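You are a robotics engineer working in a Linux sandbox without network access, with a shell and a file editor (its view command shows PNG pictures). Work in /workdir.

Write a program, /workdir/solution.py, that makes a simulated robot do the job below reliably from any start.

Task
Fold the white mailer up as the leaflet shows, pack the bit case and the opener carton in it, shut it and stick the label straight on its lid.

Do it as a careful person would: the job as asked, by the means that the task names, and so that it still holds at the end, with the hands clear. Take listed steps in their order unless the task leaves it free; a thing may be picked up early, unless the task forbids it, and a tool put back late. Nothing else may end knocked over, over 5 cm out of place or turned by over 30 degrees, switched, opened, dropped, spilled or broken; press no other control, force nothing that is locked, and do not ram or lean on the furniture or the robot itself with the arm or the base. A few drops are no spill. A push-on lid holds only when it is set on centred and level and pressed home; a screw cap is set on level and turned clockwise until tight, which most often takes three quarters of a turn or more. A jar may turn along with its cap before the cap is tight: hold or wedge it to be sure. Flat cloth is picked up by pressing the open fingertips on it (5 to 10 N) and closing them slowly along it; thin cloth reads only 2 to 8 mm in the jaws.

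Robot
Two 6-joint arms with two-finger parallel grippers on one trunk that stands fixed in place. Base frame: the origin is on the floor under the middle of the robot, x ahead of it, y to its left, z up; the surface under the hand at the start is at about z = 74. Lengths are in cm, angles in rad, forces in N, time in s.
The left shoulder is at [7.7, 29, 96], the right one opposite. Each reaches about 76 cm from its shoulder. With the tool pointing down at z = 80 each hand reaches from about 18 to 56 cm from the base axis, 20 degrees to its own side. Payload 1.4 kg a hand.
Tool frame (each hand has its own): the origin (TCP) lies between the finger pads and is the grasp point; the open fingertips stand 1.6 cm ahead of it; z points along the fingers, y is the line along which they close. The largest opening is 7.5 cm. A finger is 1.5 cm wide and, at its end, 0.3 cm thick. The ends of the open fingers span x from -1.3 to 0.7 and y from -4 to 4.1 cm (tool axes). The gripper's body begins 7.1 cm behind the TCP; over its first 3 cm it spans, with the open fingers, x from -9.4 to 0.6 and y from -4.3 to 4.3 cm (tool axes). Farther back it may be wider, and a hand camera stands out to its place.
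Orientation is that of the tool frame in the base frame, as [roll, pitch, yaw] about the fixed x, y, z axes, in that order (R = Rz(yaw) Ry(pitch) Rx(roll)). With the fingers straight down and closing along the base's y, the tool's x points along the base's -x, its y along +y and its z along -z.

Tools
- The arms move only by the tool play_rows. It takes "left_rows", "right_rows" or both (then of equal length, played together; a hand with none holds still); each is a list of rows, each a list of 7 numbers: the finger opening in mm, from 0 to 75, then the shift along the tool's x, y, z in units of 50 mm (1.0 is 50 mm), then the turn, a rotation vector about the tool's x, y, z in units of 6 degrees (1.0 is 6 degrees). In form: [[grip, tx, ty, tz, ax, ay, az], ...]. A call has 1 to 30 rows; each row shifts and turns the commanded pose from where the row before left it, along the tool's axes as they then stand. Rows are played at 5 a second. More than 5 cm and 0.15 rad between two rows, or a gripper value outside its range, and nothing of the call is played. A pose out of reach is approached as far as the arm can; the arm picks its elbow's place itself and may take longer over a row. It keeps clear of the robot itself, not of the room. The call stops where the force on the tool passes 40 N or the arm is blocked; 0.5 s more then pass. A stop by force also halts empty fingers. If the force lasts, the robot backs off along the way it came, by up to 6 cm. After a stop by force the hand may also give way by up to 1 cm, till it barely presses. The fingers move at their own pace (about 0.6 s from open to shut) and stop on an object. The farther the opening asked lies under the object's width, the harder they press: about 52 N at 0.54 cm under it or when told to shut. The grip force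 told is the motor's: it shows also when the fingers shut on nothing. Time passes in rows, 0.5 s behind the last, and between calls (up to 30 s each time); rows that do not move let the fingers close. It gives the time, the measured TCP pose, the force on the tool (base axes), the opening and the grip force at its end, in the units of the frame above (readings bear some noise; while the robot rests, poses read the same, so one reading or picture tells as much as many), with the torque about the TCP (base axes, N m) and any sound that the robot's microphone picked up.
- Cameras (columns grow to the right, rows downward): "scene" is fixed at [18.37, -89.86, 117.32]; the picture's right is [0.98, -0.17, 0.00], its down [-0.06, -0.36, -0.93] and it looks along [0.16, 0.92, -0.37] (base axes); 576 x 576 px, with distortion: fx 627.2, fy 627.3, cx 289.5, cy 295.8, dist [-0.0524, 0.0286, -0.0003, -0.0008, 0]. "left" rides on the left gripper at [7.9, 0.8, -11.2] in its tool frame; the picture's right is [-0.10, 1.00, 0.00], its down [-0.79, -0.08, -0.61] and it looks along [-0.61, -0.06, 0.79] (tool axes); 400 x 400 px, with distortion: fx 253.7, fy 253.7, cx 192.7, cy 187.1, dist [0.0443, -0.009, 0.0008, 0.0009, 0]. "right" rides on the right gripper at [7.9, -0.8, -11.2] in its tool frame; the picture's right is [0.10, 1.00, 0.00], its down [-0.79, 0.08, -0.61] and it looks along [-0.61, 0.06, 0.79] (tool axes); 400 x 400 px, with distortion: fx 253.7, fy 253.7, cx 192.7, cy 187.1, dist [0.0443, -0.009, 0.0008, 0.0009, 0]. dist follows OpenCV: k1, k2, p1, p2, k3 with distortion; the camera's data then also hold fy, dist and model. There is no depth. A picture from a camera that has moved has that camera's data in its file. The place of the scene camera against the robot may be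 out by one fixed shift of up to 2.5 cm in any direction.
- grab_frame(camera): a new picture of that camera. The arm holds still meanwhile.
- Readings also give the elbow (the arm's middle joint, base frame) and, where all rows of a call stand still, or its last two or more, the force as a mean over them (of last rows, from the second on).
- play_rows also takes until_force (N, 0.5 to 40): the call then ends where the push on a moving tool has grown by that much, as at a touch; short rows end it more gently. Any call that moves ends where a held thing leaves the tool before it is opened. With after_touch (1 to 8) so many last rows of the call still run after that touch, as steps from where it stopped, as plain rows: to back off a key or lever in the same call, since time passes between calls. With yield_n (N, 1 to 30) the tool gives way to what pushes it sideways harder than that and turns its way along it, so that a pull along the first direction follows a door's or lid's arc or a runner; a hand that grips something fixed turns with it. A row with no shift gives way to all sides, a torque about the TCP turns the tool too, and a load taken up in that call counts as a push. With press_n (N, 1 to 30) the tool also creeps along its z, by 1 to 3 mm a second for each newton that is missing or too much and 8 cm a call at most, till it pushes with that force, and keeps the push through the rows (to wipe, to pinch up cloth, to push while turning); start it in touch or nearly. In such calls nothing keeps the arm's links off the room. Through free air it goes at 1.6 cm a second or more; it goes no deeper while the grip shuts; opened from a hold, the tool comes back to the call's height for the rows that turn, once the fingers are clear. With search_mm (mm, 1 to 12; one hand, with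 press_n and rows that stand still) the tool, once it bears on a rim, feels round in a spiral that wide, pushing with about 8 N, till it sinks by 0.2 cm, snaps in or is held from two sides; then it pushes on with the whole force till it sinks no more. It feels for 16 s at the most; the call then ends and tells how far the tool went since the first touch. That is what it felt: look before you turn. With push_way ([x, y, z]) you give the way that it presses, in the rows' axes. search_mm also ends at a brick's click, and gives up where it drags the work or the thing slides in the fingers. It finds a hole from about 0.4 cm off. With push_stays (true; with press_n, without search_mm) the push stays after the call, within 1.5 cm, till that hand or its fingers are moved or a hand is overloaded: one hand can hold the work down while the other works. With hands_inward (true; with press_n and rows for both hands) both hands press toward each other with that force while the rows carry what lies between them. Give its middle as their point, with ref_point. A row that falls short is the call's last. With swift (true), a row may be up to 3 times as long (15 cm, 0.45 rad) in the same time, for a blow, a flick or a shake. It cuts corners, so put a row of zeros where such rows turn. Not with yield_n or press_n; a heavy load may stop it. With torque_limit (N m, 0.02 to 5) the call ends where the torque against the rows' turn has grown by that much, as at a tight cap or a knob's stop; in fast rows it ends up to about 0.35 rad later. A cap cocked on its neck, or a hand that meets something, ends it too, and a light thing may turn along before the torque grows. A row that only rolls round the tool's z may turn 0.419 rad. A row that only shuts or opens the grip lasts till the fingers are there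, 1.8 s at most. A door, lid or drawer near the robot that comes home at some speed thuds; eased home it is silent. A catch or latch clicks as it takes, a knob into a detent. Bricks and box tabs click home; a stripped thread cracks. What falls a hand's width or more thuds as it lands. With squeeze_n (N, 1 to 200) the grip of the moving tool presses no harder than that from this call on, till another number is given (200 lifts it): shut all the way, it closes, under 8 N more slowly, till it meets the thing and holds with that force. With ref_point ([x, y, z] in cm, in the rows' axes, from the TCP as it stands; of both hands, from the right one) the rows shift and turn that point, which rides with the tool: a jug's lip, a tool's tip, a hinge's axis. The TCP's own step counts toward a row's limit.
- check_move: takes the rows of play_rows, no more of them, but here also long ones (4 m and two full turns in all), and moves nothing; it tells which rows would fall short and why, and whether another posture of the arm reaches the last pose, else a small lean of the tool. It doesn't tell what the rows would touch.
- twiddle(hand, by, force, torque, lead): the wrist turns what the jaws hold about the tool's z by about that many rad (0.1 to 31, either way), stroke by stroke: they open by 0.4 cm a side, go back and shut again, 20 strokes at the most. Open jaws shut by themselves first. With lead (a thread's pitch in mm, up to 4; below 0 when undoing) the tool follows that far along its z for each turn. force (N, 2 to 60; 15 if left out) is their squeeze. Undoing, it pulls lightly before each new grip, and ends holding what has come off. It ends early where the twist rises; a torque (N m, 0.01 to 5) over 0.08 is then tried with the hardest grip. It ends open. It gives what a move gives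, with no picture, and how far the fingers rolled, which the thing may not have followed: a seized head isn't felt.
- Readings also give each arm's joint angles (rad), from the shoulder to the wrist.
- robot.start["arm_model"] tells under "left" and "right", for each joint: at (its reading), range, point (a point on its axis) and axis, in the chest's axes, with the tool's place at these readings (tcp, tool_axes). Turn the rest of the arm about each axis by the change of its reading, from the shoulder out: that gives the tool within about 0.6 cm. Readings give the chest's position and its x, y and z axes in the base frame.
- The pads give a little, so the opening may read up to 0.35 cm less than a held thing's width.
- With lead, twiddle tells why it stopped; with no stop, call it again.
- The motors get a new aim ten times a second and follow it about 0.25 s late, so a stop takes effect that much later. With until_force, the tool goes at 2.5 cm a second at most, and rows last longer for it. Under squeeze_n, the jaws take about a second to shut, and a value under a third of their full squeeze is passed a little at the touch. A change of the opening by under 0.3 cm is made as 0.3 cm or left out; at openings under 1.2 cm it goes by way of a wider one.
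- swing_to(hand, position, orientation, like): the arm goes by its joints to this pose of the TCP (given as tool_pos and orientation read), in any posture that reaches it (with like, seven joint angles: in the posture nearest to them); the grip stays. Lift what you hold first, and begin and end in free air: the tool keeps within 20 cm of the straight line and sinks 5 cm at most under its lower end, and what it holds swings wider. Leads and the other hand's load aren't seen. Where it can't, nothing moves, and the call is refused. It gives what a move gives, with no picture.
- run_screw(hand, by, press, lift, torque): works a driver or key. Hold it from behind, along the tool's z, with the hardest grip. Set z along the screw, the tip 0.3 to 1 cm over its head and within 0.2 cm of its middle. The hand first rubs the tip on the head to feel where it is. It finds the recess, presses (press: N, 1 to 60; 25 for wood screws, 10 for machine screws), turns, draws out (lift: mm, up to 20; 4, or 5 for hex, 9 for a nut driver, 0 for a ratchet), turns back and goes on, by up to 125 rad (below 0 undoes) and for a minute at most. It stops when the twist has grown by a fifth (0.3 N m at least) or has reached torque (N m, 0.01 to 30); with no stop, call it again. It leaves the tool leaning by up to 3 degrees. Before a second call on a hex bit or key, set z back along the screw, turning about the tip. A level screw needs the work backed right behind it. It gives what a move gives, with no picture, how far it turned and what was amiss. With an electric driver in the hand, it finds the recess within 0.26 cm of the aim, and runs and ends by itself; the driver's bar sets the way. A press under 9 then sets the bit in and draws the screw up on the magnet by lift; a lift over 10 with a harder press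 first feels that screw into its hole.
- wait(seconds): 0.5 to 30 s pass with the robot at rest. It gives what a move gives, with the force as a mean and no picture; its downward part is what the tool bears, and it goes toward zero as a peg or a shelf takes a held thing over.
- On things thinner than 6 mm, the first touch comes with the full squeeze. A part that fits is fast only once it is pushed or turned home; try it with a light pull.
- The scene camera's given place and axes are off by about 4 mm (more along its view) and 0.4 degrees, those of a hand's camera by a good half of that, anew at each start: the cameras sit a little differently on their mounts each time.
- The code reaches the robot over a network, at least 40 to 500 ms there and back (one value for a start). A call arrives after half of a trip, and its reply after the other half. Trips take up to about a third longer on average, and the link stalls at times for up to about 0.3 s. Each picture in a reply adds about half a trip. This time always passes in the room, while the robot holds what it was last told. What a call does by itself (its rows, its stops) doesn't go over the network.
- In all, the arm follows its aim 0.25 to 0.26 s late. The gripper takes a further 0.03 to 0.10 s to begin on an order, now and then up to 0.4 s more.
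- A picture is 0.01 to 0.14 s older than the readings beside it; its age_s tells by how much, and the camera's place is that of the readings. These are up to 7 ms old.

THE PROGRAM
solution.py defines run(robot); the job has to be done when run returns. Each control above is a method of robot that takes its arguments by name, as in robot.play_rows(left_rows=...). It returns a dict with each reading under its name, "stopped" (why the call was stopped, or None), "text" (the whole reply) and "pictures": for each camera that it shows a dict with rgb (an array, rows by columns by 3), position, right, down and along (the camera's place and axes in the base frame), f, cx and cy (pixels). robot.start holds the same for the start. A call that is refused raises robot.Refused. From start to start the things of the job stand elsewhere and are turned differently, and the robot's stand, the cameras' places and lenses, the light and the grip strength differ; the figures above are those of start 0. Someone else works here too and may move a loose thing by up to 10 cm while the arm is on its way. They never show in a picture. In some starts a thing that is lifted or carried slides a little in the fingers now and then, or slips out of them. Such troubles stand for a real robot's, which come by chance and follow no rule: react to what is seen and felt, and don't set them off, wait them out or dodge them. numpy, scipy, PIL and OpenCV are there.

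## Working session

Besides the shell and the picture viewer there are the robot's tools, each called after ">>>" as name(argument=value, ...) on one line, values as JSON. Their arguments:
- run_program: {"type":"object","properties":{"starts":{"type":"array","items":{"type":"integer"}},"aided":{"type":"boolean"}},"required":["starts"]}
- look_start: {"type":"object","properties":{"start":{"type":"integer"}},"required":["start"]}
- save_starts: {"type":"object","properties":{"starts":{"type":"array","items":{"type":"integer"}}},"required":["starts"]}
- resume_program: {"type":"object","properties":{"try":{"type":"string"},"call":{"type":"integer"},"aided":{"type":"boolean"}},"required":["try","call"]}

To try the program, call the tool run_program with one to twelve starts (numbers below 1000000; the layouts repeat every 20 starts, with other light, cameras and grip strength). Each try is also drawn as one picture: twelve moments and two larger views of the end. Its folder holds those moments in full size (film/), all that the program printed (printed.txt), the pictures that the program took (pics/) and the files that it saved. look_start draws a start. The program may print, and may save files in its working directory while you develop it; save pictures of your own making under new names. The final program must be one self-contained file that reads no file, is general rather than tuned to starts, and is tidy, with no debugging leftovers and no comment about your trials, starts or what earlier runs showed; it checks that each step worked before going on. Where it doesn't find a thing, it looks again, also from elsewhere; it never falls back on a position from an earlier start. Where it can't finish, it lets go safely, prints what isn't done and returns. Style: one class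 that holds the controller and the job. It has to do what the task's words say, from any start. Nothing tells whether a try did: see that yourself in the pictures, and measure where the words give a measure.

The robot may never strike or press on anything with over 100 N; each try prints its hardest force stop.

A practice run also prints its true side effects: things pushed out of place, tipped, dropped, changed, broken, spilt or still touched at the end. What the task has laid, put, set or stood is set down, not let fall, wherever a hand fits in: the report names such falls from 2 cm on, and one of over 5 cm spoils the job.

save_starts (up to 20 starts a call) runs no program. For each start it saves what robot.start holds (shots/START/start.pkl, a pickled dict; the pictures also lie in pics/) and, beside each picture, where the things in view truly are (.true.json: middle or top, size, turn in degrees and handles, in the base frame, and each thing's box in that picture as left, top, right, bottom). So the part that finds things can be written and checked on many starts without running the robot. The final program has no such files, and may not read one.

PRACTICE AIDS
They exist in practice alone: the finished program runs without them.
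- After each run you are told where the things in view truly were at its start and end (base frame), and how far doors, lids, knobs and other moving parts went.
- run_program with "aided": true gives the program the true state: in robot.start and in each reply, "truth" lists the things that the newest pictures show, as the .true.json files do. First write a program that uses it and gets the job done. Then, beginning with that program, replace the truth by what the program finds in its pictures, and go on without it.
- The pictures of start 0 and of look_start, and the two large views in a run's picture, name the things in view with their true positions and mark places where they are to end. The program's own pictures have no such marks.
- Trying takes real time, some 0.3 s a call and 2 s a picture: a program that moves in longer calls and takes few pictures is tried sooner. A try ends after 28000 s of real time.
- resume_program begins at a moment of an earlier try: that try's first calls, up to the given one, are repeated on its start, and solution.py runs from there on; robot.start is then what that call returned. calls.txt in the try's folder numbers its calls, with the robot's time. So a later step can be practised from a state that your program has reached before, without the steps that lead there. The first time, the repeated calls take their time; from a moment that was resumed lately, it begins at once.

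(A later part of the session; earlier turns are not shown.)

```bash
        self.fly(hand, *[sided(hand, point, 0, 5, -58) for point in ((9, 20, 9), (11, 15, 2.4), (10.8, 11.6, 2.2))],
                 grip=0, step=2.5)
        self.go(hand, *[back(angle) for angle in np.linspace(-30, 158, 11)], step=1.2)
        self.wait(4)
        self.go(hand, *[back(angle, 100) for angle in (130, 105, 80, 60)], shifted(back(60, 100), y=4 * side, z=3),
                step=1.5, free=True)
        self.go(hand, sided(hand, (-3, 20, 11), -30, 30, -25), shifted(front(-58), -2, 4 * side, 3),
                shifted(front(-58), x=-1), free=True)
        self.go(hand, *[front(angle) for angle in np.linspace(-40, 158, 11)], step=1.2)
        self.wait(4)
        self.go(hand, *[front(angle, 0) for angle in (130, 105, 80, 60)], shifted(front(60), y=4 * side, z=4),
                step=1.5, free=True)
        self.folds.update({f'{hand} front ear': 85, f'{hand} back ear': 87})

    def raise_flap(self, hand):
        """The other hand lifts the box for a moment, so that a finger gets under the long side flap."""
        holder = OTHER[hand]
        if holder == RIGHT:
            up = front_pinch(80, 6), front_pinch(62), shifted(front_pinch(62), z=3.5)
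            down = front_pinch(64), front_pinch(90, 15)
        else:
            up, down = (side_pinch(LEFT), side_pinch(LEFT, 6.5)), (side_pinch(LEFT), side_pinch(LEFT, force=15))
        self.fly(hand, flap_push(hand, 24, 9, 0, -30), flap_push(hand, 25, 3, 0, -50), flap_push(hand, 24.5, 1, 0, -50),
                 grip=0, step=2.5)
        self.go(holder, *up)
        self.go(hand, flap_push(hand, 20.3, 0.9, 0, -50), step=1)
        self.go(holder, *down, step=1)
        self.go(hand, flap_push(hand, 19.8, 1.8, 0, -48), step=1.2)
        self.folds.update({f'{hand} outer': 6, f'{hand} top': 6, f'{hand} inner': 5})
        self.look({f'{hand} {name}': 6 for name in ('outer', 'top', 'inner')})
        self.go(hand, *[flap_push(hand, *place) for place in (
            (19, 3, 5, -42), (17.8, 4.8, 18, -36), (15.8, 6.8, 30, -30), (13, 8.7, 33, -25))], step=1.2)

    def roll_flap(self, hand):
        """Roll the flap over the ears into a double wall and press its tabs into the floor's slots."""
        self.go(hand, flap_push(hand, 12, 9, 33, -20, 65, x=-1), grip=65, step=1.2)
        self.go(hand, *[flap_push(hand, y, z, 33, roll, 65, x=-1) for y, z, roll in (
            (10, 9.7, -15), (7.5, 9.7, -20), (5.3, 8.6, -22), (4, 7, -22))], step=1.2)
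        for inner, outer in (((4, 5.8), (9.8, 4.3)), ((4.6, 4.2), (9.7, 3.7)), ((5.2, 3.2), (9.8, 3.3)),
                             ((6, 2.4), (9.8, 2.8)), ((6.8, 2.3), (9.8, 2.6))):
            way, grip = astride(hand, inner, outer)
            self.go(hand, way, grip=grip, step=0.5)
        self.go(hand, side_pinch(hand, 2.4, y=8.6, roll=5), grip=0)
        self.go(hand, side_pinch(hand, 2.4, y=8.8), side_pinch(hand, 2.4, roll=-4), side_pinch(hand, 2.4), step=0.1)
        self.set_grip(0, hand, squeeze_n=14)
        self.go(hand, side_pinch(hand, 1.4, force=14), step=0.3)
        self.go(hand, side_pinch(hand, 2.4), grip=35, squeeze_n=200)
        self.go(hand, side_pinch(hand, 10.5), free=True)
        self.folds.update({f'{hand} {name}': angle for name, angle in (
            ('outer', 90), ('top', 81), ('inner', 98), ('front ear', 89), ('back ear', 89))})

    def fold_side(self, hand):
        self.withdraw(hand)
        self.look({'back': 5, 'lid': 5})
        self.fold_ears(hand)
        self.withdraw(hand)
        self.look({f'{hand} front ear': 10, f'{hand} back ear': 10})
        self.raise_flap(hand)
        self.roll_flap(hand)
        self.withdraw(hand)
        self.look({f'{hand} outer': 10, 'back': 5, 'lid': 5})

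    def take_by_side(self):
        self.fly(LEFT, side_pinch(LEFT, 11), side_pinch(LEFT, 8), grip=35)
        self.go(LEFT, side_pinch(LEFT))
        self.pinch(LEFT, 'the side wall', 0.6, 1.3)

    def shift_box(self, target):
        """The left hand, holding the side wall, takes the box to the target frame and holds it down."""
        self.go(LEFT, side_pinch(LEFT, 3.6))
        self.box = target.copy()
        self.go(LEFT, side_pinch(LEFT, 3.6), side_pinch(LEFT), side_pinch(LEFT, force=12), step=2)

    def change_holder(self):
        self.take_by_side()
        self.go(RIGHT, front_pinch(90), grip=30)
        self.go(RIGHT, front_pinch(90, radius=9), (vec(-8, -16, 14), tool(45, 20)), free=True)
        self.shift_box(SECOND_PLACE)

    # ------------------------------------------------------------ tuck flap, packing, wings, shutting

    def lid_angles(self):
        return self.folds['back'], self.folds['back'] + self.folds['lid']

    def crease_tuck(self):
        self.withdraw(RIGHT, to=PARKED)
        self.fly(RIGHT, sided(RIGHT, *PARKED), frame=LAST_PLACE)
        self.shift_box(LAST_PLACE)
        self.withdraw(RIGHT)
        self.look({'lid': 6, 'tuck': 8})
        back, lid = self.lid_angles()
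        self.fly(RIGHT, tuck_pinch(back, lid, 32, 4, -16), tuck_pinch(back, lid, 32, y=-11), grip=75, step=2.5)
        self.go(RIGHT, tuck_pinch(back, lid, 32), step=1.5)
        self.pinch(RIGHT, 'the tuck flap')
        self.go(RIGHT, *[tuck_pinch(back, lid + (47 - lid) * part, 32 + 78 * part) for part in np.linspace(0.1, 1, 10)])
        self.wait(3)
        self.go(RIGHT, *[tuck_pinch(back, 47 + (lid - 47) * part, 110 - 48 * part) for part in np.linspace(0.2, 1, 5)])
        self.set_grip(30, RIGHT)
        self.go(RIGHT, tuck_pinch(back, lid, 62, 5, -12), free=True)
        self.folds['tuck'] = 58
        self.withdraw(RIGHT)
        self.go(LEFT, side_pinch(LEFT))
        self.set_grip(35, LEFT)
        self.go(LEFT, side_pinch(LEFT, 11), free=True)

    def pack(self, name, level):
        self.withdraw(LEFT)
        self.look({'lid': 6, 'tuck': 8})
        item = self.find_item(name)
        self.withdraw(RIGHT, to=PARKED)
        inside_box = vec(*to_base(self.box, 0.3 * EX)[:2], self.box[2] - 90)
        axes, inside_box = self.item_grasp(item, inside_box)
        self.pick(name, item, axes)
        self.go(LEFT, (10.5 * EZ, axes), frame=item)
        over = to_frame(inside_box, to_base(self.box, (0, 12, 10.5)))
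        self.go(LEFT, *self.swing(LEFT, (over, axes), inside_box), (10 * EZ, axes), step=3, frame=inside_box)
        self.set_down(name, axes, inside_box, level)

    def crease_wings(self):
        """Pinch both wings and twist each in turn, while the other hand steadies the lid."""
        back, lid = self.lid_angles()

        def wing(hand, angle, **offsets):
            return wing_pinch(hand, back, lid, angle, **offsets)

        self.both(lambda hand: self.swing(hand, shifted(wing(hand, 28, aside=9), z=2)) + [wing(hand, 28, aside=5)],
                  grip=75)
        self.both(lambda hand: [wing(hand, 28), wing(hand, 35)], step=1.2)
        self.set_grip(0, LEFT, RIGHT)
        self.expect(self.holds(LEFT) and self.holds(RIGHT), 'a hand missed its wing')
        self.move({LEFT: [wing(LEFT, angle) for angle in np.linspace(45, 120, 9)], RIGHT: [wing(RIGHT, 40)]})
        self.wait(3)
        self.move({LEFT: [wing(LEFT, angle) for angle in np.linspace(110, 45, 8)],
                   RIGHT: [wing(RIGHT, angle) for angle in np.linspace(40, 120, 9)]})
        self.wait(3)
        self.move({LEFT: [wing(LEFT, angle) for angle in np.linspace(50, 65, 6)],
                   RIGHT: [wing(RIGHT, angle) for angle in np.linspace(110, 65, 6)]})
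        self.set_grip(30, LEFT, RIGHT)
        self.both(lambda hand: [wing(hand, 65, depth=8), wing(hand, 50, depth=10)], free=True)
        self.folds.update({'left wing': 62, 'right wing': 62})

    def flatten_wings(self):
        """Clamp both wings against the lid, so that they stay at a right angle, and crease the lid forwards."""
        back, lid = self.lid_angles()

        def clamp(places, grip=None, **options):
            ways = {hand: [wing_clamp(hand, back, *place, grip) for place in places] for hand in HANDS}
            self.both(lambda hand: [way for way, _ in ways[hand]], grip=ways[LEFT][-1][1], **options)

        clamp([(lid, 13.5, 3.5)], 55)
        clamp([(lid, 8.5, 3.5), (lid, 6.1, 3.3)], 55, step=1)
        for y, over in ((5.6, 2.8), (5, 2), (4.6, 1.3)):
            clamp([(lid, y, over)], step=0.5)
        for first, last in ((lid + 8, 85), (93, 110), (115, 135)):
            clamp([(angle, 4.6, 1.3) for angle in np.linspace(first, last, 4)])
        self.wait(4)
        clamp([(130, 5.8, 2.8), (120, 8, 3.2), (120, 14, 3.2)], 40, step=1.2)
        self.folds.update({'lid': 12, 'left wing': 95, 'right wing': 95})

    def shut(self):
        """Lower the lid with the left hand while the right steers the tuck flap in behind the front wall."""
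        back, lid = 87, self.lid_angles()[1]
        tuck = self.folds['tuck']
        start = tuck_push(back, lid, tuck, 1.2)
        self.move({LEFT: self.swing(LEFT, (vec(10, 12, 14), tool(-90, 45))) + [lid_push(back, lid, off=2.5)],
                   RIGHT: self.swing(RIGHT, shifted(start, y=-14, z=1)) + [shifted(start, y=-4, z=2)]},
                  grip=0, free=True)
        self.go(RIGHT, shifted(start, z=0.7),
                *[tuck_push(back, angle, tuck + 0.35 * (angle - lid), 1.2) for angle in np.linspace(lid, 126, 5)], step=1)
        self.go(LEFT, lid_push(back, 122, off=2), lid_push(back, 122), lid_push(back, 128), step=0.8)
        self.move({LEFT: [lid_push(back, angle) for angle in (132, 136, 140)],
                   RIGHT: [tuck_push(back, angle, tuck + 8, 1.2) for angle in (130, 132, 134)]}, step=0.8)
        self.go(RIGHT, tuck_push(back, 136, tuck - 12, 2.5), tuck_push(back, 140, tuck - 10),
                *[tuck_push(back, 140, angle) for angle in np.linspace(tuck, 106, 6)], step=0.7)
        for angle, bend in ((146, 106), (151, 106), (156, 104), (160, 102)):
            self.move({LEFT: [lid_push(back, angle)], RIGHT: [tuck_push(back, angle, bend)]}, step=0.5)
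        self.go(RIGHT, shifted(self.aim(RIGHT), x=-1.5, z=0.3), (vec(-8, -8, 12), self.aim(RIGHT)[1]), step=1)
        self.go(LEFT, *[lid_push(back, angle) for angle in (167, 174, 180)], lid_push(back, 180, 15), step=0.5)
        self.wait(6)
        self.go(LEFT, *[lid_push(back, angle) for angle in (180, 170, 160, 130)], step=0.7)
        self.folds.update({'back': 89, 'lid': 92, 'tuck': 88, 'left wing': 90, 'right wing': 90})

    # ------------------------------------------------------------ the label

    def label_way(self, axes, height):
        """The grip on the label's near end, this high over the lid, with the far end lying in its place."""
        free_length = LABEL_LENGTH - LABEL_GRIP
        x = LABEL_LENGTH / 2 - np.sqrt(free_length ** 2 - min(height, 4) ** 2)
        return vec(x, -1.75, LID_TOP + height), axes

    def label_grasp(self, label):
        """The tool axes, in the label's frame, that leave the right arm most room both to peel and to lay it."""
        def room(choice):
            axes, grip = label_axes(*choice), vec(LABEL_GRIP - LABEL_LENGTH / 2, 0, LABEL_HEIGHT)
            peel = [(grip + offset, axes) for offset in ((-4, 0, 0.8), ORIGIN, (1, 0, 8))]
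            lay = [self.label_way(axes, 7), self.label_way(axes, 0.7), shifted(self.label_way(axes, 2), x=-3)]
            return min(self.slack(RIGHT, peel, label), self.slack(RIGHT, lay, self.box), 0.2) - choice[0] / 500

        return label_axes(*max(itertools.product(range(25, 61, 5), range(10, 56, 5)), key=room))

    def peel_label(self, label, axes):
        grip = vec(LABEL_GRIP - LABEL_LENGTH / 2, 0, LABEL_HEIGHT), axes
        self.fly(RIGHT, shifted(grip, x=-4, z=8), shifted(grip, x=-4, z=0.8), grip=30, frame=label)
        self.go(RIGHT, shifted(grip, x=-2, z=0.3), grip, step=0.8, frame=label)
        self.set_grip(0, RIGHT)
        self.go(RIGHT, *[shifted(grip, x=x, z=z) for x, z in ((0, 1), (0.3, 2.5), (0.8, 4.5), (1, 7), (0, 9))],
                step=0.6, frame=label)

    def stick_label(self, axes):
        """Lay the label down from its far end, hold that end, let go and rub the label flat."""
        def rub(x, y=-1.75, z=0, force=0):
            return pushing((vec(x, y, LID_TOP + 0.4 + z), tool(-90, 40)), force)

        self.fly(RIGHT, self.label_way(axes, 8), step=2.5)
        self.go(RIGHT, *[self.label_way(axes, height) for height in (4.2, 3.4, 2.4, 1.4, 0.7)], step=0.5)
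        self.fly(LEFT, rub(3, 8, 5), rub(2.8, z=2), grip=0)
        self.go(LEFT, rub(2.8), rub(2.8, force=6), step=0.6)
        release = self.label_way(axes, 1.2)
        self.go(RIGHT, release, grip=12)
        self.go(RIGHT, shifted(release, x=-3, z=0.6), step=0.5)
        self.go(RIGHT, shifted(release, x=-3, y=-5, z=5), free=True)
        self.withdraw(RIGHT)
        for y in (-1.75, 0, -3.5):
            self.go(LEFT, rub(2.8, y, z=0.6), rub(2.8, y), rub(2.8, y, force=6), rub(-3.3, y, force=6),
                    rub(-3.3, y), rub(-3.3, y, z=0.8), step=1)
        self.go(LEFT, rub(-3, z=3), rub(0, 10, 8), free=True)

    # ------------------------------------------------------------ the whole job

    def prepare(self):
        self.find_blank([self.develop(camera, picture) for camera, picture in self.robot.start['pictures'].items()])
        self.start_x = self.box[0]
        self.survey(WIDE_STATIONS)

    def centre(self):
        self.slide(vec(np.clip(self.start_x - 1.5, 28, 36), 0, 0), CARD, 9)
        self.withdraw(LEFT, RIGHT)
        self.look()

    def close_survey(self):
        self.survey(CLOSE_STATIONS)

    def wings(self):
        self.withdraw(LEFT, RIGHT)
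        self.look({'lid': 6, 'tuck': 8, 'left wing': 8, 'right wing': 8})
        self.crease_wings()
        self.look({'lid': 6})
        self.flatten_wings()

    def shut_box(self):
        self.withdraw(LEFT, RIGHT)
        self.look({'lid': 10, 'tuck': 8, 'left wing': 8, 'right wing': 8})
        self.shut()

    def label(self):
        self.withdraw(LEFT, RIGHT)
        self.look({'lid': 8})
        label = self.find_label()
        axes = self.label_grasp(label)
        self.peel_label(label, axes)
        self.stick_label(axes)
        self.withdraw(LEFT)

    def stages(self):
        return [
            ('prepare', self.prepare), ('clear', self.clear_table), ('centre', self.centre),
            ('survey', self.close_survey), ('wing', self.lift_wing), ('lid', self.raise_lid),
            ('back', self.fold_back_wall), ('front', self.fold_front_wall),
            ('left', lambda: self.fold_side(LEFT)), ('swap', self.change_holder),
            ('right', lambda: self.fold_side(RIGHT)), ('tuck', self.crease_tuck),
            ('case', lambda: self.pack('bit case', CARD)), ('carton', lambda: self.pack('opener carton', CARD + 1.9)),
            ('wings', self.wings), ('shut', self.shut_box), ('label', self.label)]


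def run(robot):
    for _, stage in MailerJob(robot).stages():
        stage()
E
cat > /workdir/build.sh <<'E'
#!/bin/bash
cd /workdir; cat src/[0-9]_*.py > dev/job.py
E
chmod +x /workdir/build.sh; /workdir/build.sh
cat > /workdir/dev/dry.py <<'E'
"""dry run: reach and clearance of every row over the 20 layouts"""
import sys; sys.path.insert(0,'/workdir/dev')
import numpy as np, pickle, job, collections
from job import *
import plan
from lay import truth
np.set_printoptions(suppress=True,precision=1,linewidth=200)
EASEL=[((57.5,17),(61.4,-24)),((57.9,15),(62.5,-27)),((69.6,12),(61.4,-28.6)),((72.5,16),(70.4,-28)),((62.9,40),(65,-2.5)),((56.8,17),(69,-23.6)),((68.6,21),(78.6,-19)),((67.5,13),(68,-29)),((59,3),(64.6,-39)),((66,1.4),(69.6,-41)),((62.5,19),(60,-24)),((67,29),(76,-12)),((75,41),(72.5,-1)),((60,13),(63.6,-30)),((59.3,14),(60,-28.6)),((74.6,11),(70,-31)),((61,16),(65.7,-27.5)),((64,21),(60,-22)),((60,16),(64.3,-26)),((75,16),(68,-27))]
def hull(h,p,R,g): return plan.Hand(h,p+R@TIP-TABLE*EZ,R,int(round(g/15)*15),(0,0,0))
def boxdist(P,frame,half,top):
    Q=(P-[frame[0],frame[1],0])@rot_z(frame[2]); return np.maximum(np.maximum(np.abs(Q[:,0])-half[0],np.abs(Q[:,1])-half[1]),Q[:,2]-top).min()
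class Dry(MailerJob):
    def __init__(s,n,every=2):
        st=pickle.load(open(f'/workdir/shots/{n}/start.pkl','rb')); s.T=T=truth(n); s.n=n; s.every=every
        class Rb: start=st
        super().__init__(Rb); m=T['white mailer']; s.true0=vec(*m['centre'][:2],wrap(m['yaw']+90,180))
        s.items={k:vec(*T[k]['centre'][:2],T[k]['yaw']) for k in ITEMS}; l=T['label']; s.lab=vec(*l['centre'][:2],l['yaw']+90)
        s.feeder=vec(*to_base(s.lab,(4.3,0,0))[:2],s.lab[2]); s.worst={}; s.stage=''; s.rows=collections.Counter(); s.calls=0; s.poses=[]; s.busy=None; s.hulls={}; s.time=0
    def read_pose(s,h): return s.commanded[h] if h in s.commanded else super().read_pose(h)
    def note(s,kind,v,info):
        k=(s.stage,kind)
        if v<s.worst.get(k,(99,))[0]: s.worst[k]=(round(float(v),1),s.n,info)
    def play(s,path,**o):
        s.calls+=1; s.time+=0.8
        import inspect; ln=[f.lineno for f in inspect.stack()[1:7] if f.function not in('move','go','both','fly','press','set_grip','pinch','withdraw')][0]
        for i,poses in enumerate(path):
            n=len(list(s.rows_to(poses).values())[0]); s.rows[s.stage]+=n; s.time+=0.2*n
            for h,(p,R) in poses.items():
                q,m=inverse(h,p,R); j=np.argmin(np.minimum(q-JOINT_RANGE[:,0],JOINT_RANGE[:,1]-q)); s.note('reach',np.degrees(m),f'{h[0]}{ln}:{i}/{len(path)}j{j+1}')
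                if i==len(path)-1: s.poses.append((s.stage,h,p,R))
            if i%s.every and i!=len(path)-1: continue
            for h in HANDS:
                if h in poses or h not in s.hulls: s.hulls[h]=hull(h,*s.commanded[h],s.grips[h])
            for h in poses:
                a=s.hulls[h]; P=np.vstack(a.P); tag=f'{h[0]}{ln}:{i}/{len(path)}'; W=np.vstack(a.P[:13])
                s.note('plate',np.maximum(W[:,0]-16,W[:,2]-12.5).min()+0.8,tag); s.note('table',np.vstack(a.P[6:])[:,2].min(),tag)
                if s.stage!='label' or h==LEFT: s.note('feeder',boxdist(P,s.feeder,(6.7,6),7.5),tag)
                else: s.note('feeder',boxdist(np.vstack(a.P[6:]),s.feeder,(6,6),7.5),tag)
                A,B=np.array(EASEL[s.n],float); t=(B-A)/np.linalg.norm(B-A); u=(P[:,:2]-A)@t; d=(P[:,:2]-A)@[t[1],-t[0]]+0.3*P[:,2]
                s.note('easel',np.maximum(np.maximum(d,np.maximum(-u,u-np.linalg.norm(B-A))),P[:,2]-30).min(),tag)
                for k,f in s.items.items():
                    if k!=s.busy: s.note('item',boxdist(P,f,ITEMS[k][0]/2,1.9),tag)
            P=np.vstack(s.hulls[RIGHT].P); Q=np.vstack(s.hulls[LEFT].P)
            if P[:,1].max()>Q[:,1].min()-3: s.note('hands',s.hulls[LEFT].dist(P[P[:,1]>Q[:,1].min()-3])[0],f'{ln}:{i}/{len(path)}')
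    def holds(s,*a): return True
    def opening(s,h): return 4.8
    def wait(s,t): s.time+=t
    def look(s,*a,**k): pass
    def develop(s,*a): pass
    def find_blank(s,*a): s.box=s.true0.copy()
    def survey(s,stations):
        frame = vec(np.clip(s.box[0], 30, 36), np.clip(s.box[1], -8, 8), 0)
        for st in stations: s.both(lambda hand: s.swing(hand, sided(hand, *st), frame),grip=75, step=4, free=True, frame=frame)
    def find_item(s,n): return s.items[n].copy()
    def find_label(s): return s.lab.copy()
    def pick(s,name,*a): s.busy=name; super().pick(name,*a)
    def set_down(s,name,axes,frame,level):
        super().set_down(name,axes,frame,level); s.busy=None
        if level: s.items.pop(name)
        else: s.items[name]=frame.copy()
LIMIT=dict(reach=10,plate=1.5,table=1,feeder=2,easel=2,item=1,hands=1.5)
def run(starts,upto=None,cls=Dry,every=2,quiet=False):
    W=collections.defaultdict(list)
    for n in starts:
        d=cls(n,every)
        for name,f in d.stages():
            d.stage=name; f()
            if name==upto: break
        for k,v in d.worst.items(): W[k].append(v)
    if not quiet:
        print('time',round(d.time),'calls',d.calls,dict(d.rows))
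        for k,v in W.items():
            bad=sorted(x for x in v if x[0]<LIMIT[k[1]])
            if bad: print(k,len(bad),*[f'{a}@{b}[{c}]' for a,b,c in bad[:5]])
    return d,W
if __name__=='__main__':
    run(eval(sys.argv[1]),sys.argv[2] if len(sys.argv)>2 else None)
E
cd /workdir/tmp && time python3 ../dev/dry.py "[11,1]"
```

```text
time 563 calls 233 {'prepare': 36, 'clear': 40, 'centre': 42, 'survey': 40, 'wing': 65, 'lid': 84, 'back': 93, 'front': 144, 'left': 211, 'swap': 41, 'right': 204, 'tuck': 84, 'case': 62, 'carton': 66, 'wings': 126, 'shut': 101, 'label': 208}
('prepare', 'reach') 2 -9.9@11[l53:11/12j4] 3.5@1[r53:11/12j4]
('centre', 'reach') 2 -2.2@11[l941:0/14j4] 8.6@1[r941:0/18j4]
('centre', 'plate') 1 -3.7@1[r949:2/7]
('survey', 'reach') 2 -8.4@11[r53:11/12j4] 6.7@1[l53:11/12j4]
('wing', 'reach') 1 -3.5@11[l963:0/18j4]
('lid', 'plate') 1 -0.5@1[r983:4/5]
('back', 'reach') 2 6.1@1[l1005:2/5j3] 6.1@11[l1005:2/5j3]
('back', 'plate') 1 1.0@1[r996:0/21]
('front', 'plate') 2 1.4@1[r1041:0/1] 1.4@11[r1041:0/1]
('left', 'reach') 2 5.6@1[l1090:16/20j3] 5.6@11[l1090:16/20j3]
('left', 'item') 2 0.2@1[l1106:15/16] 0.7@11[l1106:15/16]
('shut', 'feeder') 1 1.5@1[r1334:2/12]
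('shut', 'hands') 2 0.6@1[1253:7/8] 0.6@11[1253:7/8]
('label', 'reach') 2 0.4@1[r1304:2/3j3] 3.9@11[r1304:2/3j3]
('label', 'plate') 1 1.4@1[r1303:6/7]
real	0m8.846s
user	0m8.877s
sys	0m0.064s
```

```bash
cd /workdir && ls -la src dev && cat build.sh && cat src/1_geometry.py
```

```text
dev:
total 232
drwxr-xr-x 3 agent agent  4096 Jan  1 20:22 .
drwxr-xr-x 9 agent agent  4096 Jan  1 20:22 ..
drwxr-xr-x 2 agent agent  4096 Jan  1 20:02 __pycache__
-rw-r--r-- 1 agent agent  3784 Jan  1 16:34 base.py
-rw-r--r-- 1 agent agent  4125 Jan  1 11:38 bm.py
-rw-r--r-- 1 agent agent   868 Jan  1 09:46 cal1.py
-rw-r--r-- 1 agent agent  1187 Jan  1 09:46 cal2.py
-rw-r--r-- 1 agent agent  2685 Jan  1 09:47 cal3.py
-rw-r--r-- 1 agent agent  1638 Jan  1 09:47 cal4.py
-rw-r--r-- 1 agent agent  1374 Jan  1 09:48 cal5.py
-rw-r--r-- 1 agent agent   814 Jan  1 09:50 cal6.py
-rw-r--r-- 1 agent agent   840 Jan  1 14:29 chk.py
-rw-r--r-- 1 agent agent  1620 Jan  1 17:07 dp.py
-rw-r--r-- 1 agent agent  5091 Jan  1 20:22 dry.py
-rw-r--r-- 1 agent agent   839 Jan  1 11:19 edge.py
-rw-r--r-- 1 agent agent  1906 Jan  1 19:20 endg.py
-rw-r--r-- 1 agent agent  5456 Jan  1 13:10 ex2.py
-rw-r--r-- 1 agent agent  3989 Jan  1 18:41 exp.py
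-rw-r--r-- 1 agent agent  3787 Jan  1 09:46 flat.py
-rw-r--r-- 1 agent agent  1744 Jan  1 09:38 geo.py
-rw-r--r-- 1 agent agent  2354 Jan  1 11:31 hm.py
-rw-r--r-- 1 agent agent 67141 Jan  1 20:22 job.py
-rw-r--r-- 1 agent agent  3018 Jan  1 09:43 kin.py
-rw-r--r-- 1 agent agent  1663 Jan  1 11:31 lay.py
-rw-r--r-- 1 agent agent 37955 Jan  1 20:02 pipe.py
-rw-r--r-- 1 agent agent  3878 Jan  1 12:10 plan.py
-rw-r--r-- 1 agent agent   972 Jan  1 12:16 show.py
-rw-r--r-- 1 agent agent   575 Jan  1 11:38 snaps.py
-rw-r--r-- 1 agent agent  2365 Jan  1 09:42 tmpl.py
-rw-r--r-- 1 agent agent  1157 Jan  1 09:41 vis.py

src:
total 84
drwxr-xr-x 2 agent agent  4096 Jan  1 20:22 .
drwxr-xr-x 9 agent agent  4096 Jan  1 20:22 ..
-rw-r--r-- 1 agent agent 13715 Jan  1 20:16 1_geometry.py
-rw-r--r-- 1 agent agent 14895 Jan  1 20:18 2_vision.py
-rw-r--r-- 1 agent agent 13187 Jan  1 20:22 3_control.py
-rw-r--r-- 1 agent agent 25344 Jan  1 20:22 4_steps.py
#!/bin/bash
cd /workdir; cat src/[0-9]_*.py > dev/job.py
"""Fold a roll-end mailer, pack it, shut it and label it, with two arms.

Lengths are in cm and angles in degrees; joint angles and rotation vectors are in rad.
A frame is (x, y, yaw) on the table top. The box frame lies under the middle of the mailer's floor,
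with X towards the lid and Y to the left.
A way is a fingertip pose: (position, tool axes) or (position, tool axes, force to exert).
"""
import itertools

import cv2
import numpy as np
from scipy.ndimage import map_coordinates
from scipy.optimize import least_squares
from scipy.spatial.transform import Rotation

LEFT, RIGHT = HANDS = ('left', 'right')
SIDE = {LEFT: 1, RIGHT: -1}
OTHER = {LEFT: RIGHT, RIGHT: LEFT}
TABLE = 74.0
ORIGIN = np.zeros(3)
EX, EY, EZ = np.eye(3)


# ---------------------------------------------------------------- rotations and frames

def vec(*values):
    return np.array(values, float)


def sin(angle):
    return np.sin(np.radians(angle))


def cos(angle):
    return np.cos(np.radians(angle))


def rotation(vector):
    return cv2.Rodrigues(np.array(vector, float))[0]


def rotation_vector(matrix):
    return Rotation.from_matrix(matrix).as_rotvec()


def rot_x(angle):
    return rotation(EX * np.radians(angle))


def rot_y(angle):
    return rotation(EY * np.radians(angle))


def rot_z(angle):
    return rotation(EZ * np.radians(angle))


def wrap(angle, period=360):
    return (angle + period / 2) % period - period / 2


def to_base(frame, points):
    return np.asarray(points, float) @ rot_z(frame[2]).T + (frame[0], frame[1], TABLE)


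def to_frame(frame, points):
    return (np.asarray(points, float) - (frame[0], frame[1], TABLE)) @ rot_z(frame[2])


def way_to_base(frame, way):
    turn = rot_z(frame[2])
    return to_base(frame, way[0]), turn @ way[1], turn @ (way[2] if len(way) > 2 else ORIGIN)


def blend(a, b, part):
    """The pose, with its force if it has one, that lies the given part of the way from a to b."""
    axes = a[1] @ rotation(part * rotation_vector(a[1].T @ b[1]))
    return (a[0] + part * (b[0] - a[0]), axes, *(f + part * (g - f) for f, g in zip(a[2:], b[2:])))


def gap(a, b):
    """Distance and turn (rad) between two poses."""
    return np.linalg.norm(b[0] - a[0]), np.linalg.norm(rotation_vector(a[1].T @ b[1]))


# ---------------------------------------------------------------- the arms

DOWN = np.diag([-1.0, 1.0, -1.0])
TIP = vec(0, 0, 1.6)
WRIST_TO_TCP = vec(4.405, 0, 16.63)
JOINT_RANGE = np.array([[-2.583, 3.019], [-1.536, 2.059], [0.035, 3.054],
                        [-1.536, 1.536], [0.035, 3.107], [-2.059, 2.059]])
JOINT_STIFFNESS = vec(200, 300, 250, 30, 15, 15)    # N m / rad
LINK_MASS = vec(1.4, 1.0, 0.45, 0.4, 0.6)           # kg
# Spread of an arm's errors: joint zeros, camera shift and turn, sag per N m, base shift and turn.
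ERROR_SPREAD = np.r_[np.radians([1, 1, 1, 3, 3, 3]), [0.2] * 3, [0.004] * 3,
                     [0.002] * 3, [0.02] * 3, [1.0] * 3, [0.012] * 3]


def shoulder(hand):
    return vec(6, 30 * SIDE[hand], 96)


def forward(hand, q):
    """TCP, tool axes, and a point and the direction of each joint's axis."""
    side = SIDE[hand]
    swing = rotation(-side * q[0] * EZ)
    upper = swing @ rotation(q[1] * EY)
    lower = swing @ rotation((q[1] + q[2] - np.pi / 2) * EY)
    link = swing @ rotation((q[1] + q[2] + q[3] - np.pi) * EY)
    wrist = link @ rotation(side * (q[4] - np.pi / 2) * EX)
    axes = wrist @ rotation(side * q[5] * EZ) @ DOWN
    points = np.cumsum([shoulder(hand), 2 * swing[:, 0], 26.4 * upper[:, 2], lower @ (24.5, 0, 6),
                        -7.4 * link[:, 2], ORIGIN], axis=0)
    directions = np.array([-side * EZ, *[swing[:, 1]] * 3, side * link[:, 0], side * wrist[:, 2]])
    return points[5] + axes @ WRIST_TO_TCP, axes, points, directions


def inverse(hand, tcp, axes):
    """Joint angles for a pose, and how far they stay from the nearest limit (negative: out of reach)."""
    side = SIDE[hand]
    wrist = tcp - axes @ WRIST_TO_TCP - shoulder(hand)
    swing = np.arctan2(wrist[1], wrist[0])
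    m = rotation(-swing * EZ) @ axes @ DOWN
    pitch = np.arctan2(m[0, 2], m[2, 2])
    out = np.hypot(wrist[0], wrist[1]) - 2 + 7.4 * np.sin(pitch)
    up = wrist[2] + 7.4 * np.cos(pitch)
    upper, lower = 26.4, np.hypot(24.5, 6)
    stretch = (out ** 2 + up ** 2 - upper ** 2 - lower ** 2) / (2 * upper * lower)
    bend = np.arccos(np.clip(stretch, -1, 1))
    lift = np.arctan2(out, up) - np.arctan2(lower * np.sin(bend), upper + lower * np.cos(bend))
    elbow = bend - np.arctan2(24.5, 6) + np.pi / 2
    q = vec(-side * swing, lift, elbow, pitch - lift - elbow + np.pi,
            np.pi / 2 - side * np.arcsin(np.clip(m[1, 2], -1, 1)), side * np.arctan2(m[1, 0], m[1, 1]))
    slack = min((q - JOINT_RANGE[:, 0]).min(), (JOINT_RANGE[:, 1] - q).min(), bend - 0.25 - max(stretch - 1, 0))
    return q, slack


def gravity_torques(hand, q):
    _, axes, points, directions = forward(hand, q)
    centres = np.vstack([(points[1:4] + points[2:5]) / 2, points[4] + [axes @ (0, 0, 2), axes @ (0.5, 0, 9)]])
    levers = np.cross(centres[None] - points[:, None], -0.0981 * EZ)
    carried = np.arange(1, 6)[None] >= np.arange(6)[:, None]
    return (np.einsum('jlk,jk->jl', levers, directions) * carried) @ LINK_MASS


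def true_pose(hand, q, torques, errors):
    """Where the TCP really is at these joint readings."""
    tcp, axes = forward(hand, q + errors[:6] + errors[12:18] * torques)[:2]
    pivot, lean = vec(35, 0, TABLE), rotation(errors[21:24])
    return lean @ (tcp - pivot) + pivot + errors[18:21], lean @ axes


# ---------------------------------------------------------------- the mailer

CARD = 0.26
FLOOR_X, WALL, LID = 5.4, 6.32, 10.43


def mailer_panels():
    """For each panel of the flat blank: its parent, a point and the direction of its crease, its outline."""
    def whole(half):
        return np.array(half + [(x, -y) for x, y in half[::-1]])

    panels = {
        'floor': (None, None, None, whole([(-5.4, 9.33), (5.4, 9.33)])),
        'front': ('floor', vec(-5.4, 0, 0), EY, whole([(-11.6, 9), (-5.4, 9)])),
        'back': ('floor', vec(5.4, 0, 0), -EY, whole([(5.4, 9), (11.72, 9)])),
        'lid': ('back', vec(11.72, 0, 0), -EY, whole([(11.72, 8.15), (22.15, 8.15)])),
        'tuck': ('lid', vec(22.15, 0, 0), -EY,
                 whole([(22.15, 7.75), (25.6, 7.75), (26.7, 7.45), (27.55, 6.6), (27.85, 5.5)]))}
    flaps = {
        'front ear': ('front', [(-11.45, 9), (-11.35, 11.3), (-9.95, 13.75), (-6.1, 13.75), (-5.75, 13.4),
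                                (-5.75, 9)]),
        'back ear': ('back', [(5.75, 9), (5.75, 13.4), (6.1, 13.75), (9.95, 13.75), (11.4, 11.4), (11.55, 9)]),
        'wing': ('lid', [(12.05, 8.15), (12.05, 9), (12.35, 9.9), (13.1, 11), (14.4, 12.2), (16.5, 13.5),
                         (19.6, 13.5), (21.55, 8.15)]),
        'outer': ('floor', [(-5.55, 9.33), (-5.55, 15.65), (5.55, 15.65), (5.55, 9.33)]),
        'top': ('{} outer', [(-5.2, 15.65), (-5.2, 16.32), (5.2, 16.32), (5.2, 15.65)]),
        'inner': ('{} top', [(-5.2, 16.32), (-4.85, 22.25), (4.85, 22.25), (5.2, 16.32)])}
    for hand, side in SIDE.items():
        for name, (parent, outline) in flaps.items():
            panels[f'{hand} {name}'] = (parent.format(hand), vec(0, side * outline[0][1], 0), side * EX,
                                        np.array(outline)[::side] * (1, side))
    return panels


PANELS = mailer_panels()


def panel_poses(folds):
    """For each panel, the turn and shift that take it from the flat blank to the given folds."""
    poses = {'floor': (np.eye(3), ORIGIN)}
    for name, (parent, point, direction, _) in PANELS.items():
        if parent:
            turn, shift = poses[parent]
            fold, crease = rotation(direction * np.radians(folds.get(name, 0))), point + EZ * CARD / 2
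            poses[name] = turn @ fold, turn @ (crease - fold @ crease) + shift
    return poses


# ---------------------------------------------------------------- ways round the mailer

def tool(yaw=0, pitch=0, roll=0):
    """Fingers down, then rolled towards +y, pitched towards +x and turned about the vertical."""
    return rot_z(yaw) @ rot_y(-pitch) @ rot_x(roll) @ DOWN


def sided(hand, point, yaw=0, pitch=0, roll=0):
    """A way that is given for the left hand, mirrored if it is for the right."""
    side = SIDE[hand]
    return vec(*point) * (1, side, 1), tool(side * yaw, pitch, side * roll)


def shifted(way, x=0, y=0, z=0):
    return (way[0] + vec(x, y, z), *way[1:])


def pushing(way, force):
    return way[0], way[1], -force * EZ


def by_finger(way, finger, grip):
    """The way that puts the inner face of one finger (+1 or -1 along the tool's y) at this way's point."""
    return (way[0] - way[1][:, 1] * finger * grip / 20, *way[1:])


def slope(angle):
    """Direction that rises from +X by this angle; slope(angle + 90) is a panel's inside."""
    return vec(cos(angle), 0, sin(angle))


def lid_crease(back):
    return vec(FLOOR_X, 0, CARD / 2) + WALL * slope(back)


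def lid_lift(angle, grip=75):
    """The left hand's lower finger under the lid, which rises in line with the back wall."""
    radius, y, pitch, tilt = (np.interp(angle, [0, 15, 30, 45, 60, 75], values) for values in (
        [11.6, 11.5, 11.5, 11.8, 12.3, 12.5], [10.3, 9, 8, 7, 6.6, 6.5],
        [112, 105, 92, 78, 60, 45], [-22, -18, -14, -10, -4, 0]))
    point = vec(FLOOR_X, y, CARD / 2) + radius * slope(angle)
    return by_finger((point, rot_y(90 - angle) @ tool(-90, pitch) @ rot_x(tilt)), 1, grip)


def lid_pinch(back, lid, force=0):
    """The left hand's pinch on the lid; both angles are taken from the table."""
    return pushing((lid_crease(back) + 6.2 * slope(lid) + 6.5 * EY, rot_y(90 - lid) @ tool(-90, 45)), force)


def back_push(angle, force=0, off=0.5):
    """The right fingertips on the outside of the back wall."""
    point = vec(FLOOR_X, -2.5, CARD / 2) + 5.2 * slope(angle) - off * slope(angle + 90)
    return point, tool(90, 22, 12), force * vec(-0.25, 0, -0.97)


def front_push(angle, force=0, radius=5.0):
    """The right fingertips on the outside of the front wall."""
    point = vec(-FLOOR_X, -5.5, CARD / 2) + radius * slope(180 - angle) + 0.5 * slope(270 - angle)
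    axes = tool(90, np.interp(angle, [25, 110], [25, 32]), np.interp(angle, [25, 80, 150], [-36, -20, -10]))
    return point, axes, force * vec(0.28, 0, -0.96)


def front_pinch(angle, force=0, radius=3.2, pitch=35, y=-4.5):
    """The right hand's pinch on the front wall."""
    point = vec(-FLOOR_X, y, CARD / 2) + radius * slope(180 - angle)
    return pushing((point, rot_y(angle - 90) @ tool(90, pitch)), force)


def side_pinch(hand, z=3.0, force=0, y=9.0, roll=0):
    """A pinch from above on the hand's own double side wall."""
    return pushing((vec(-1, SIDE[hand] * y, z), rot_x(SIDE[hand] * roll) @ tool(0, 33)), force)


def ear_point(hand, wall, angle, upright):
    """A point just outside the end of an ear of the 'front' or 'back' wall."""
    ear = f'{hand} {wall} ear'
    turn, shift = panel_poses({wall: upright, ear: angle})[ear]
    return turn @ (7.4 if wall == 'back' else -7.4, SIDE[hand] * 12.6, -0.6) + shift


def flap_push(hand, y, z, pitch, roll, grip=0, x=-1.5):
    """The finger nearer to the box under or against the long side flap."""
    return by_finger(sided(hand, (x, y + 0.3, z), 0, pitch, roll), -SIDE[hand], grip)


def astride(hand, inner, outer):
    """The way and the grip that put the fingertips at these (y, z) on both sides of a side wall."""
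    span, middle = np.subtract(outer, inner), np.add(inner, outer) / 2
    roll = np.degrees(np.arctan2(span[1], span[0]))
    return side_pinch(hand, middle[1], y=middle[0], roll=roll), 10 * np.hypot(*span)


def tuck_pinch(back, lid, tuck, radius=2.2, y=-3.5):
    """The right hand's pinch on the tuck flap."""
    point = lid_crease(back) + LID * slope(lid) + radius * slope(lid + tuck) + y * EY
    return point, rot_y(90 - lid - tuck) @ tool(90, 46)


def wing_pinch(hand, back, lid, wing, depth=1.8, aside=0, along=5.3):
    """A pinch on the hand's own lid wing."""
    side = SIDE[hand]
    point = lid_crease(back) + along * slope(lid) + depth * sin(wing) * slope(lid + 90)
    point[1] = side * (8.15 + aside + depth * cos(wing))
    return point, rot_y(-lid) @ rot_x(side * (wing - 90)) @ tool(0, -3)


def wing_clamp(hand, back, lid, y, over, grip=None):
    """The way and the grip with one finger behind the lid and one on its wing, `over` above the lid."""
    side, skew = SIDE[hand], np.interp(lid, [80, 115], [12, 0])
    if grip is None:
        grip = 10 * ((8.15 - y) * sin(skew) + (over + 0.2) * cos(skew))
    finger = lid_crease(back) + 4.8 * slope(lid) + over * slope(lid + 90) + side * y * EY
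    across = cos(skew) * slope(lid + 90) - side * sin(skew) * EY
    return (finger - grip / 20 * across, rot_y(90 - lid) @ rot_z(side * skew) @ tool(-90 * side, 73)), grip


def lid_push(back, lid, force=0, off=0.6):
    """The left fingertips on the outside of the lid."""
    point = lid_crease(back) + 8 * slope(lid) - off * slope(lid + 90) + 1.2 * EY
    return pushing((point, tool(-90, 45)), force)


def tuck_push(back, lid, tuck, radius=3.8):
    """The right fingertips on the outside of the tuck flap."""
    angle = lid + tuck
    off = np.interp(angle, [180, 250], [0.6, 0.45])
    point = lid_crease(back) + LID * slope(lid) + radius * slope(angle) - off * slope(angle + 90) - 1.2 * EY
    return point, rot_y(-np.interp(angle, [190, 240], [0, 15])) @ tool(90, 45)


def label_axes(droop, skew):
    """Fingers along +X, closing up and down, then turned by skew and pointed down by droop."""
    return rot_y(droop) @ rot_z(skew) @ np.array([EY, EZ, EX]).T
```

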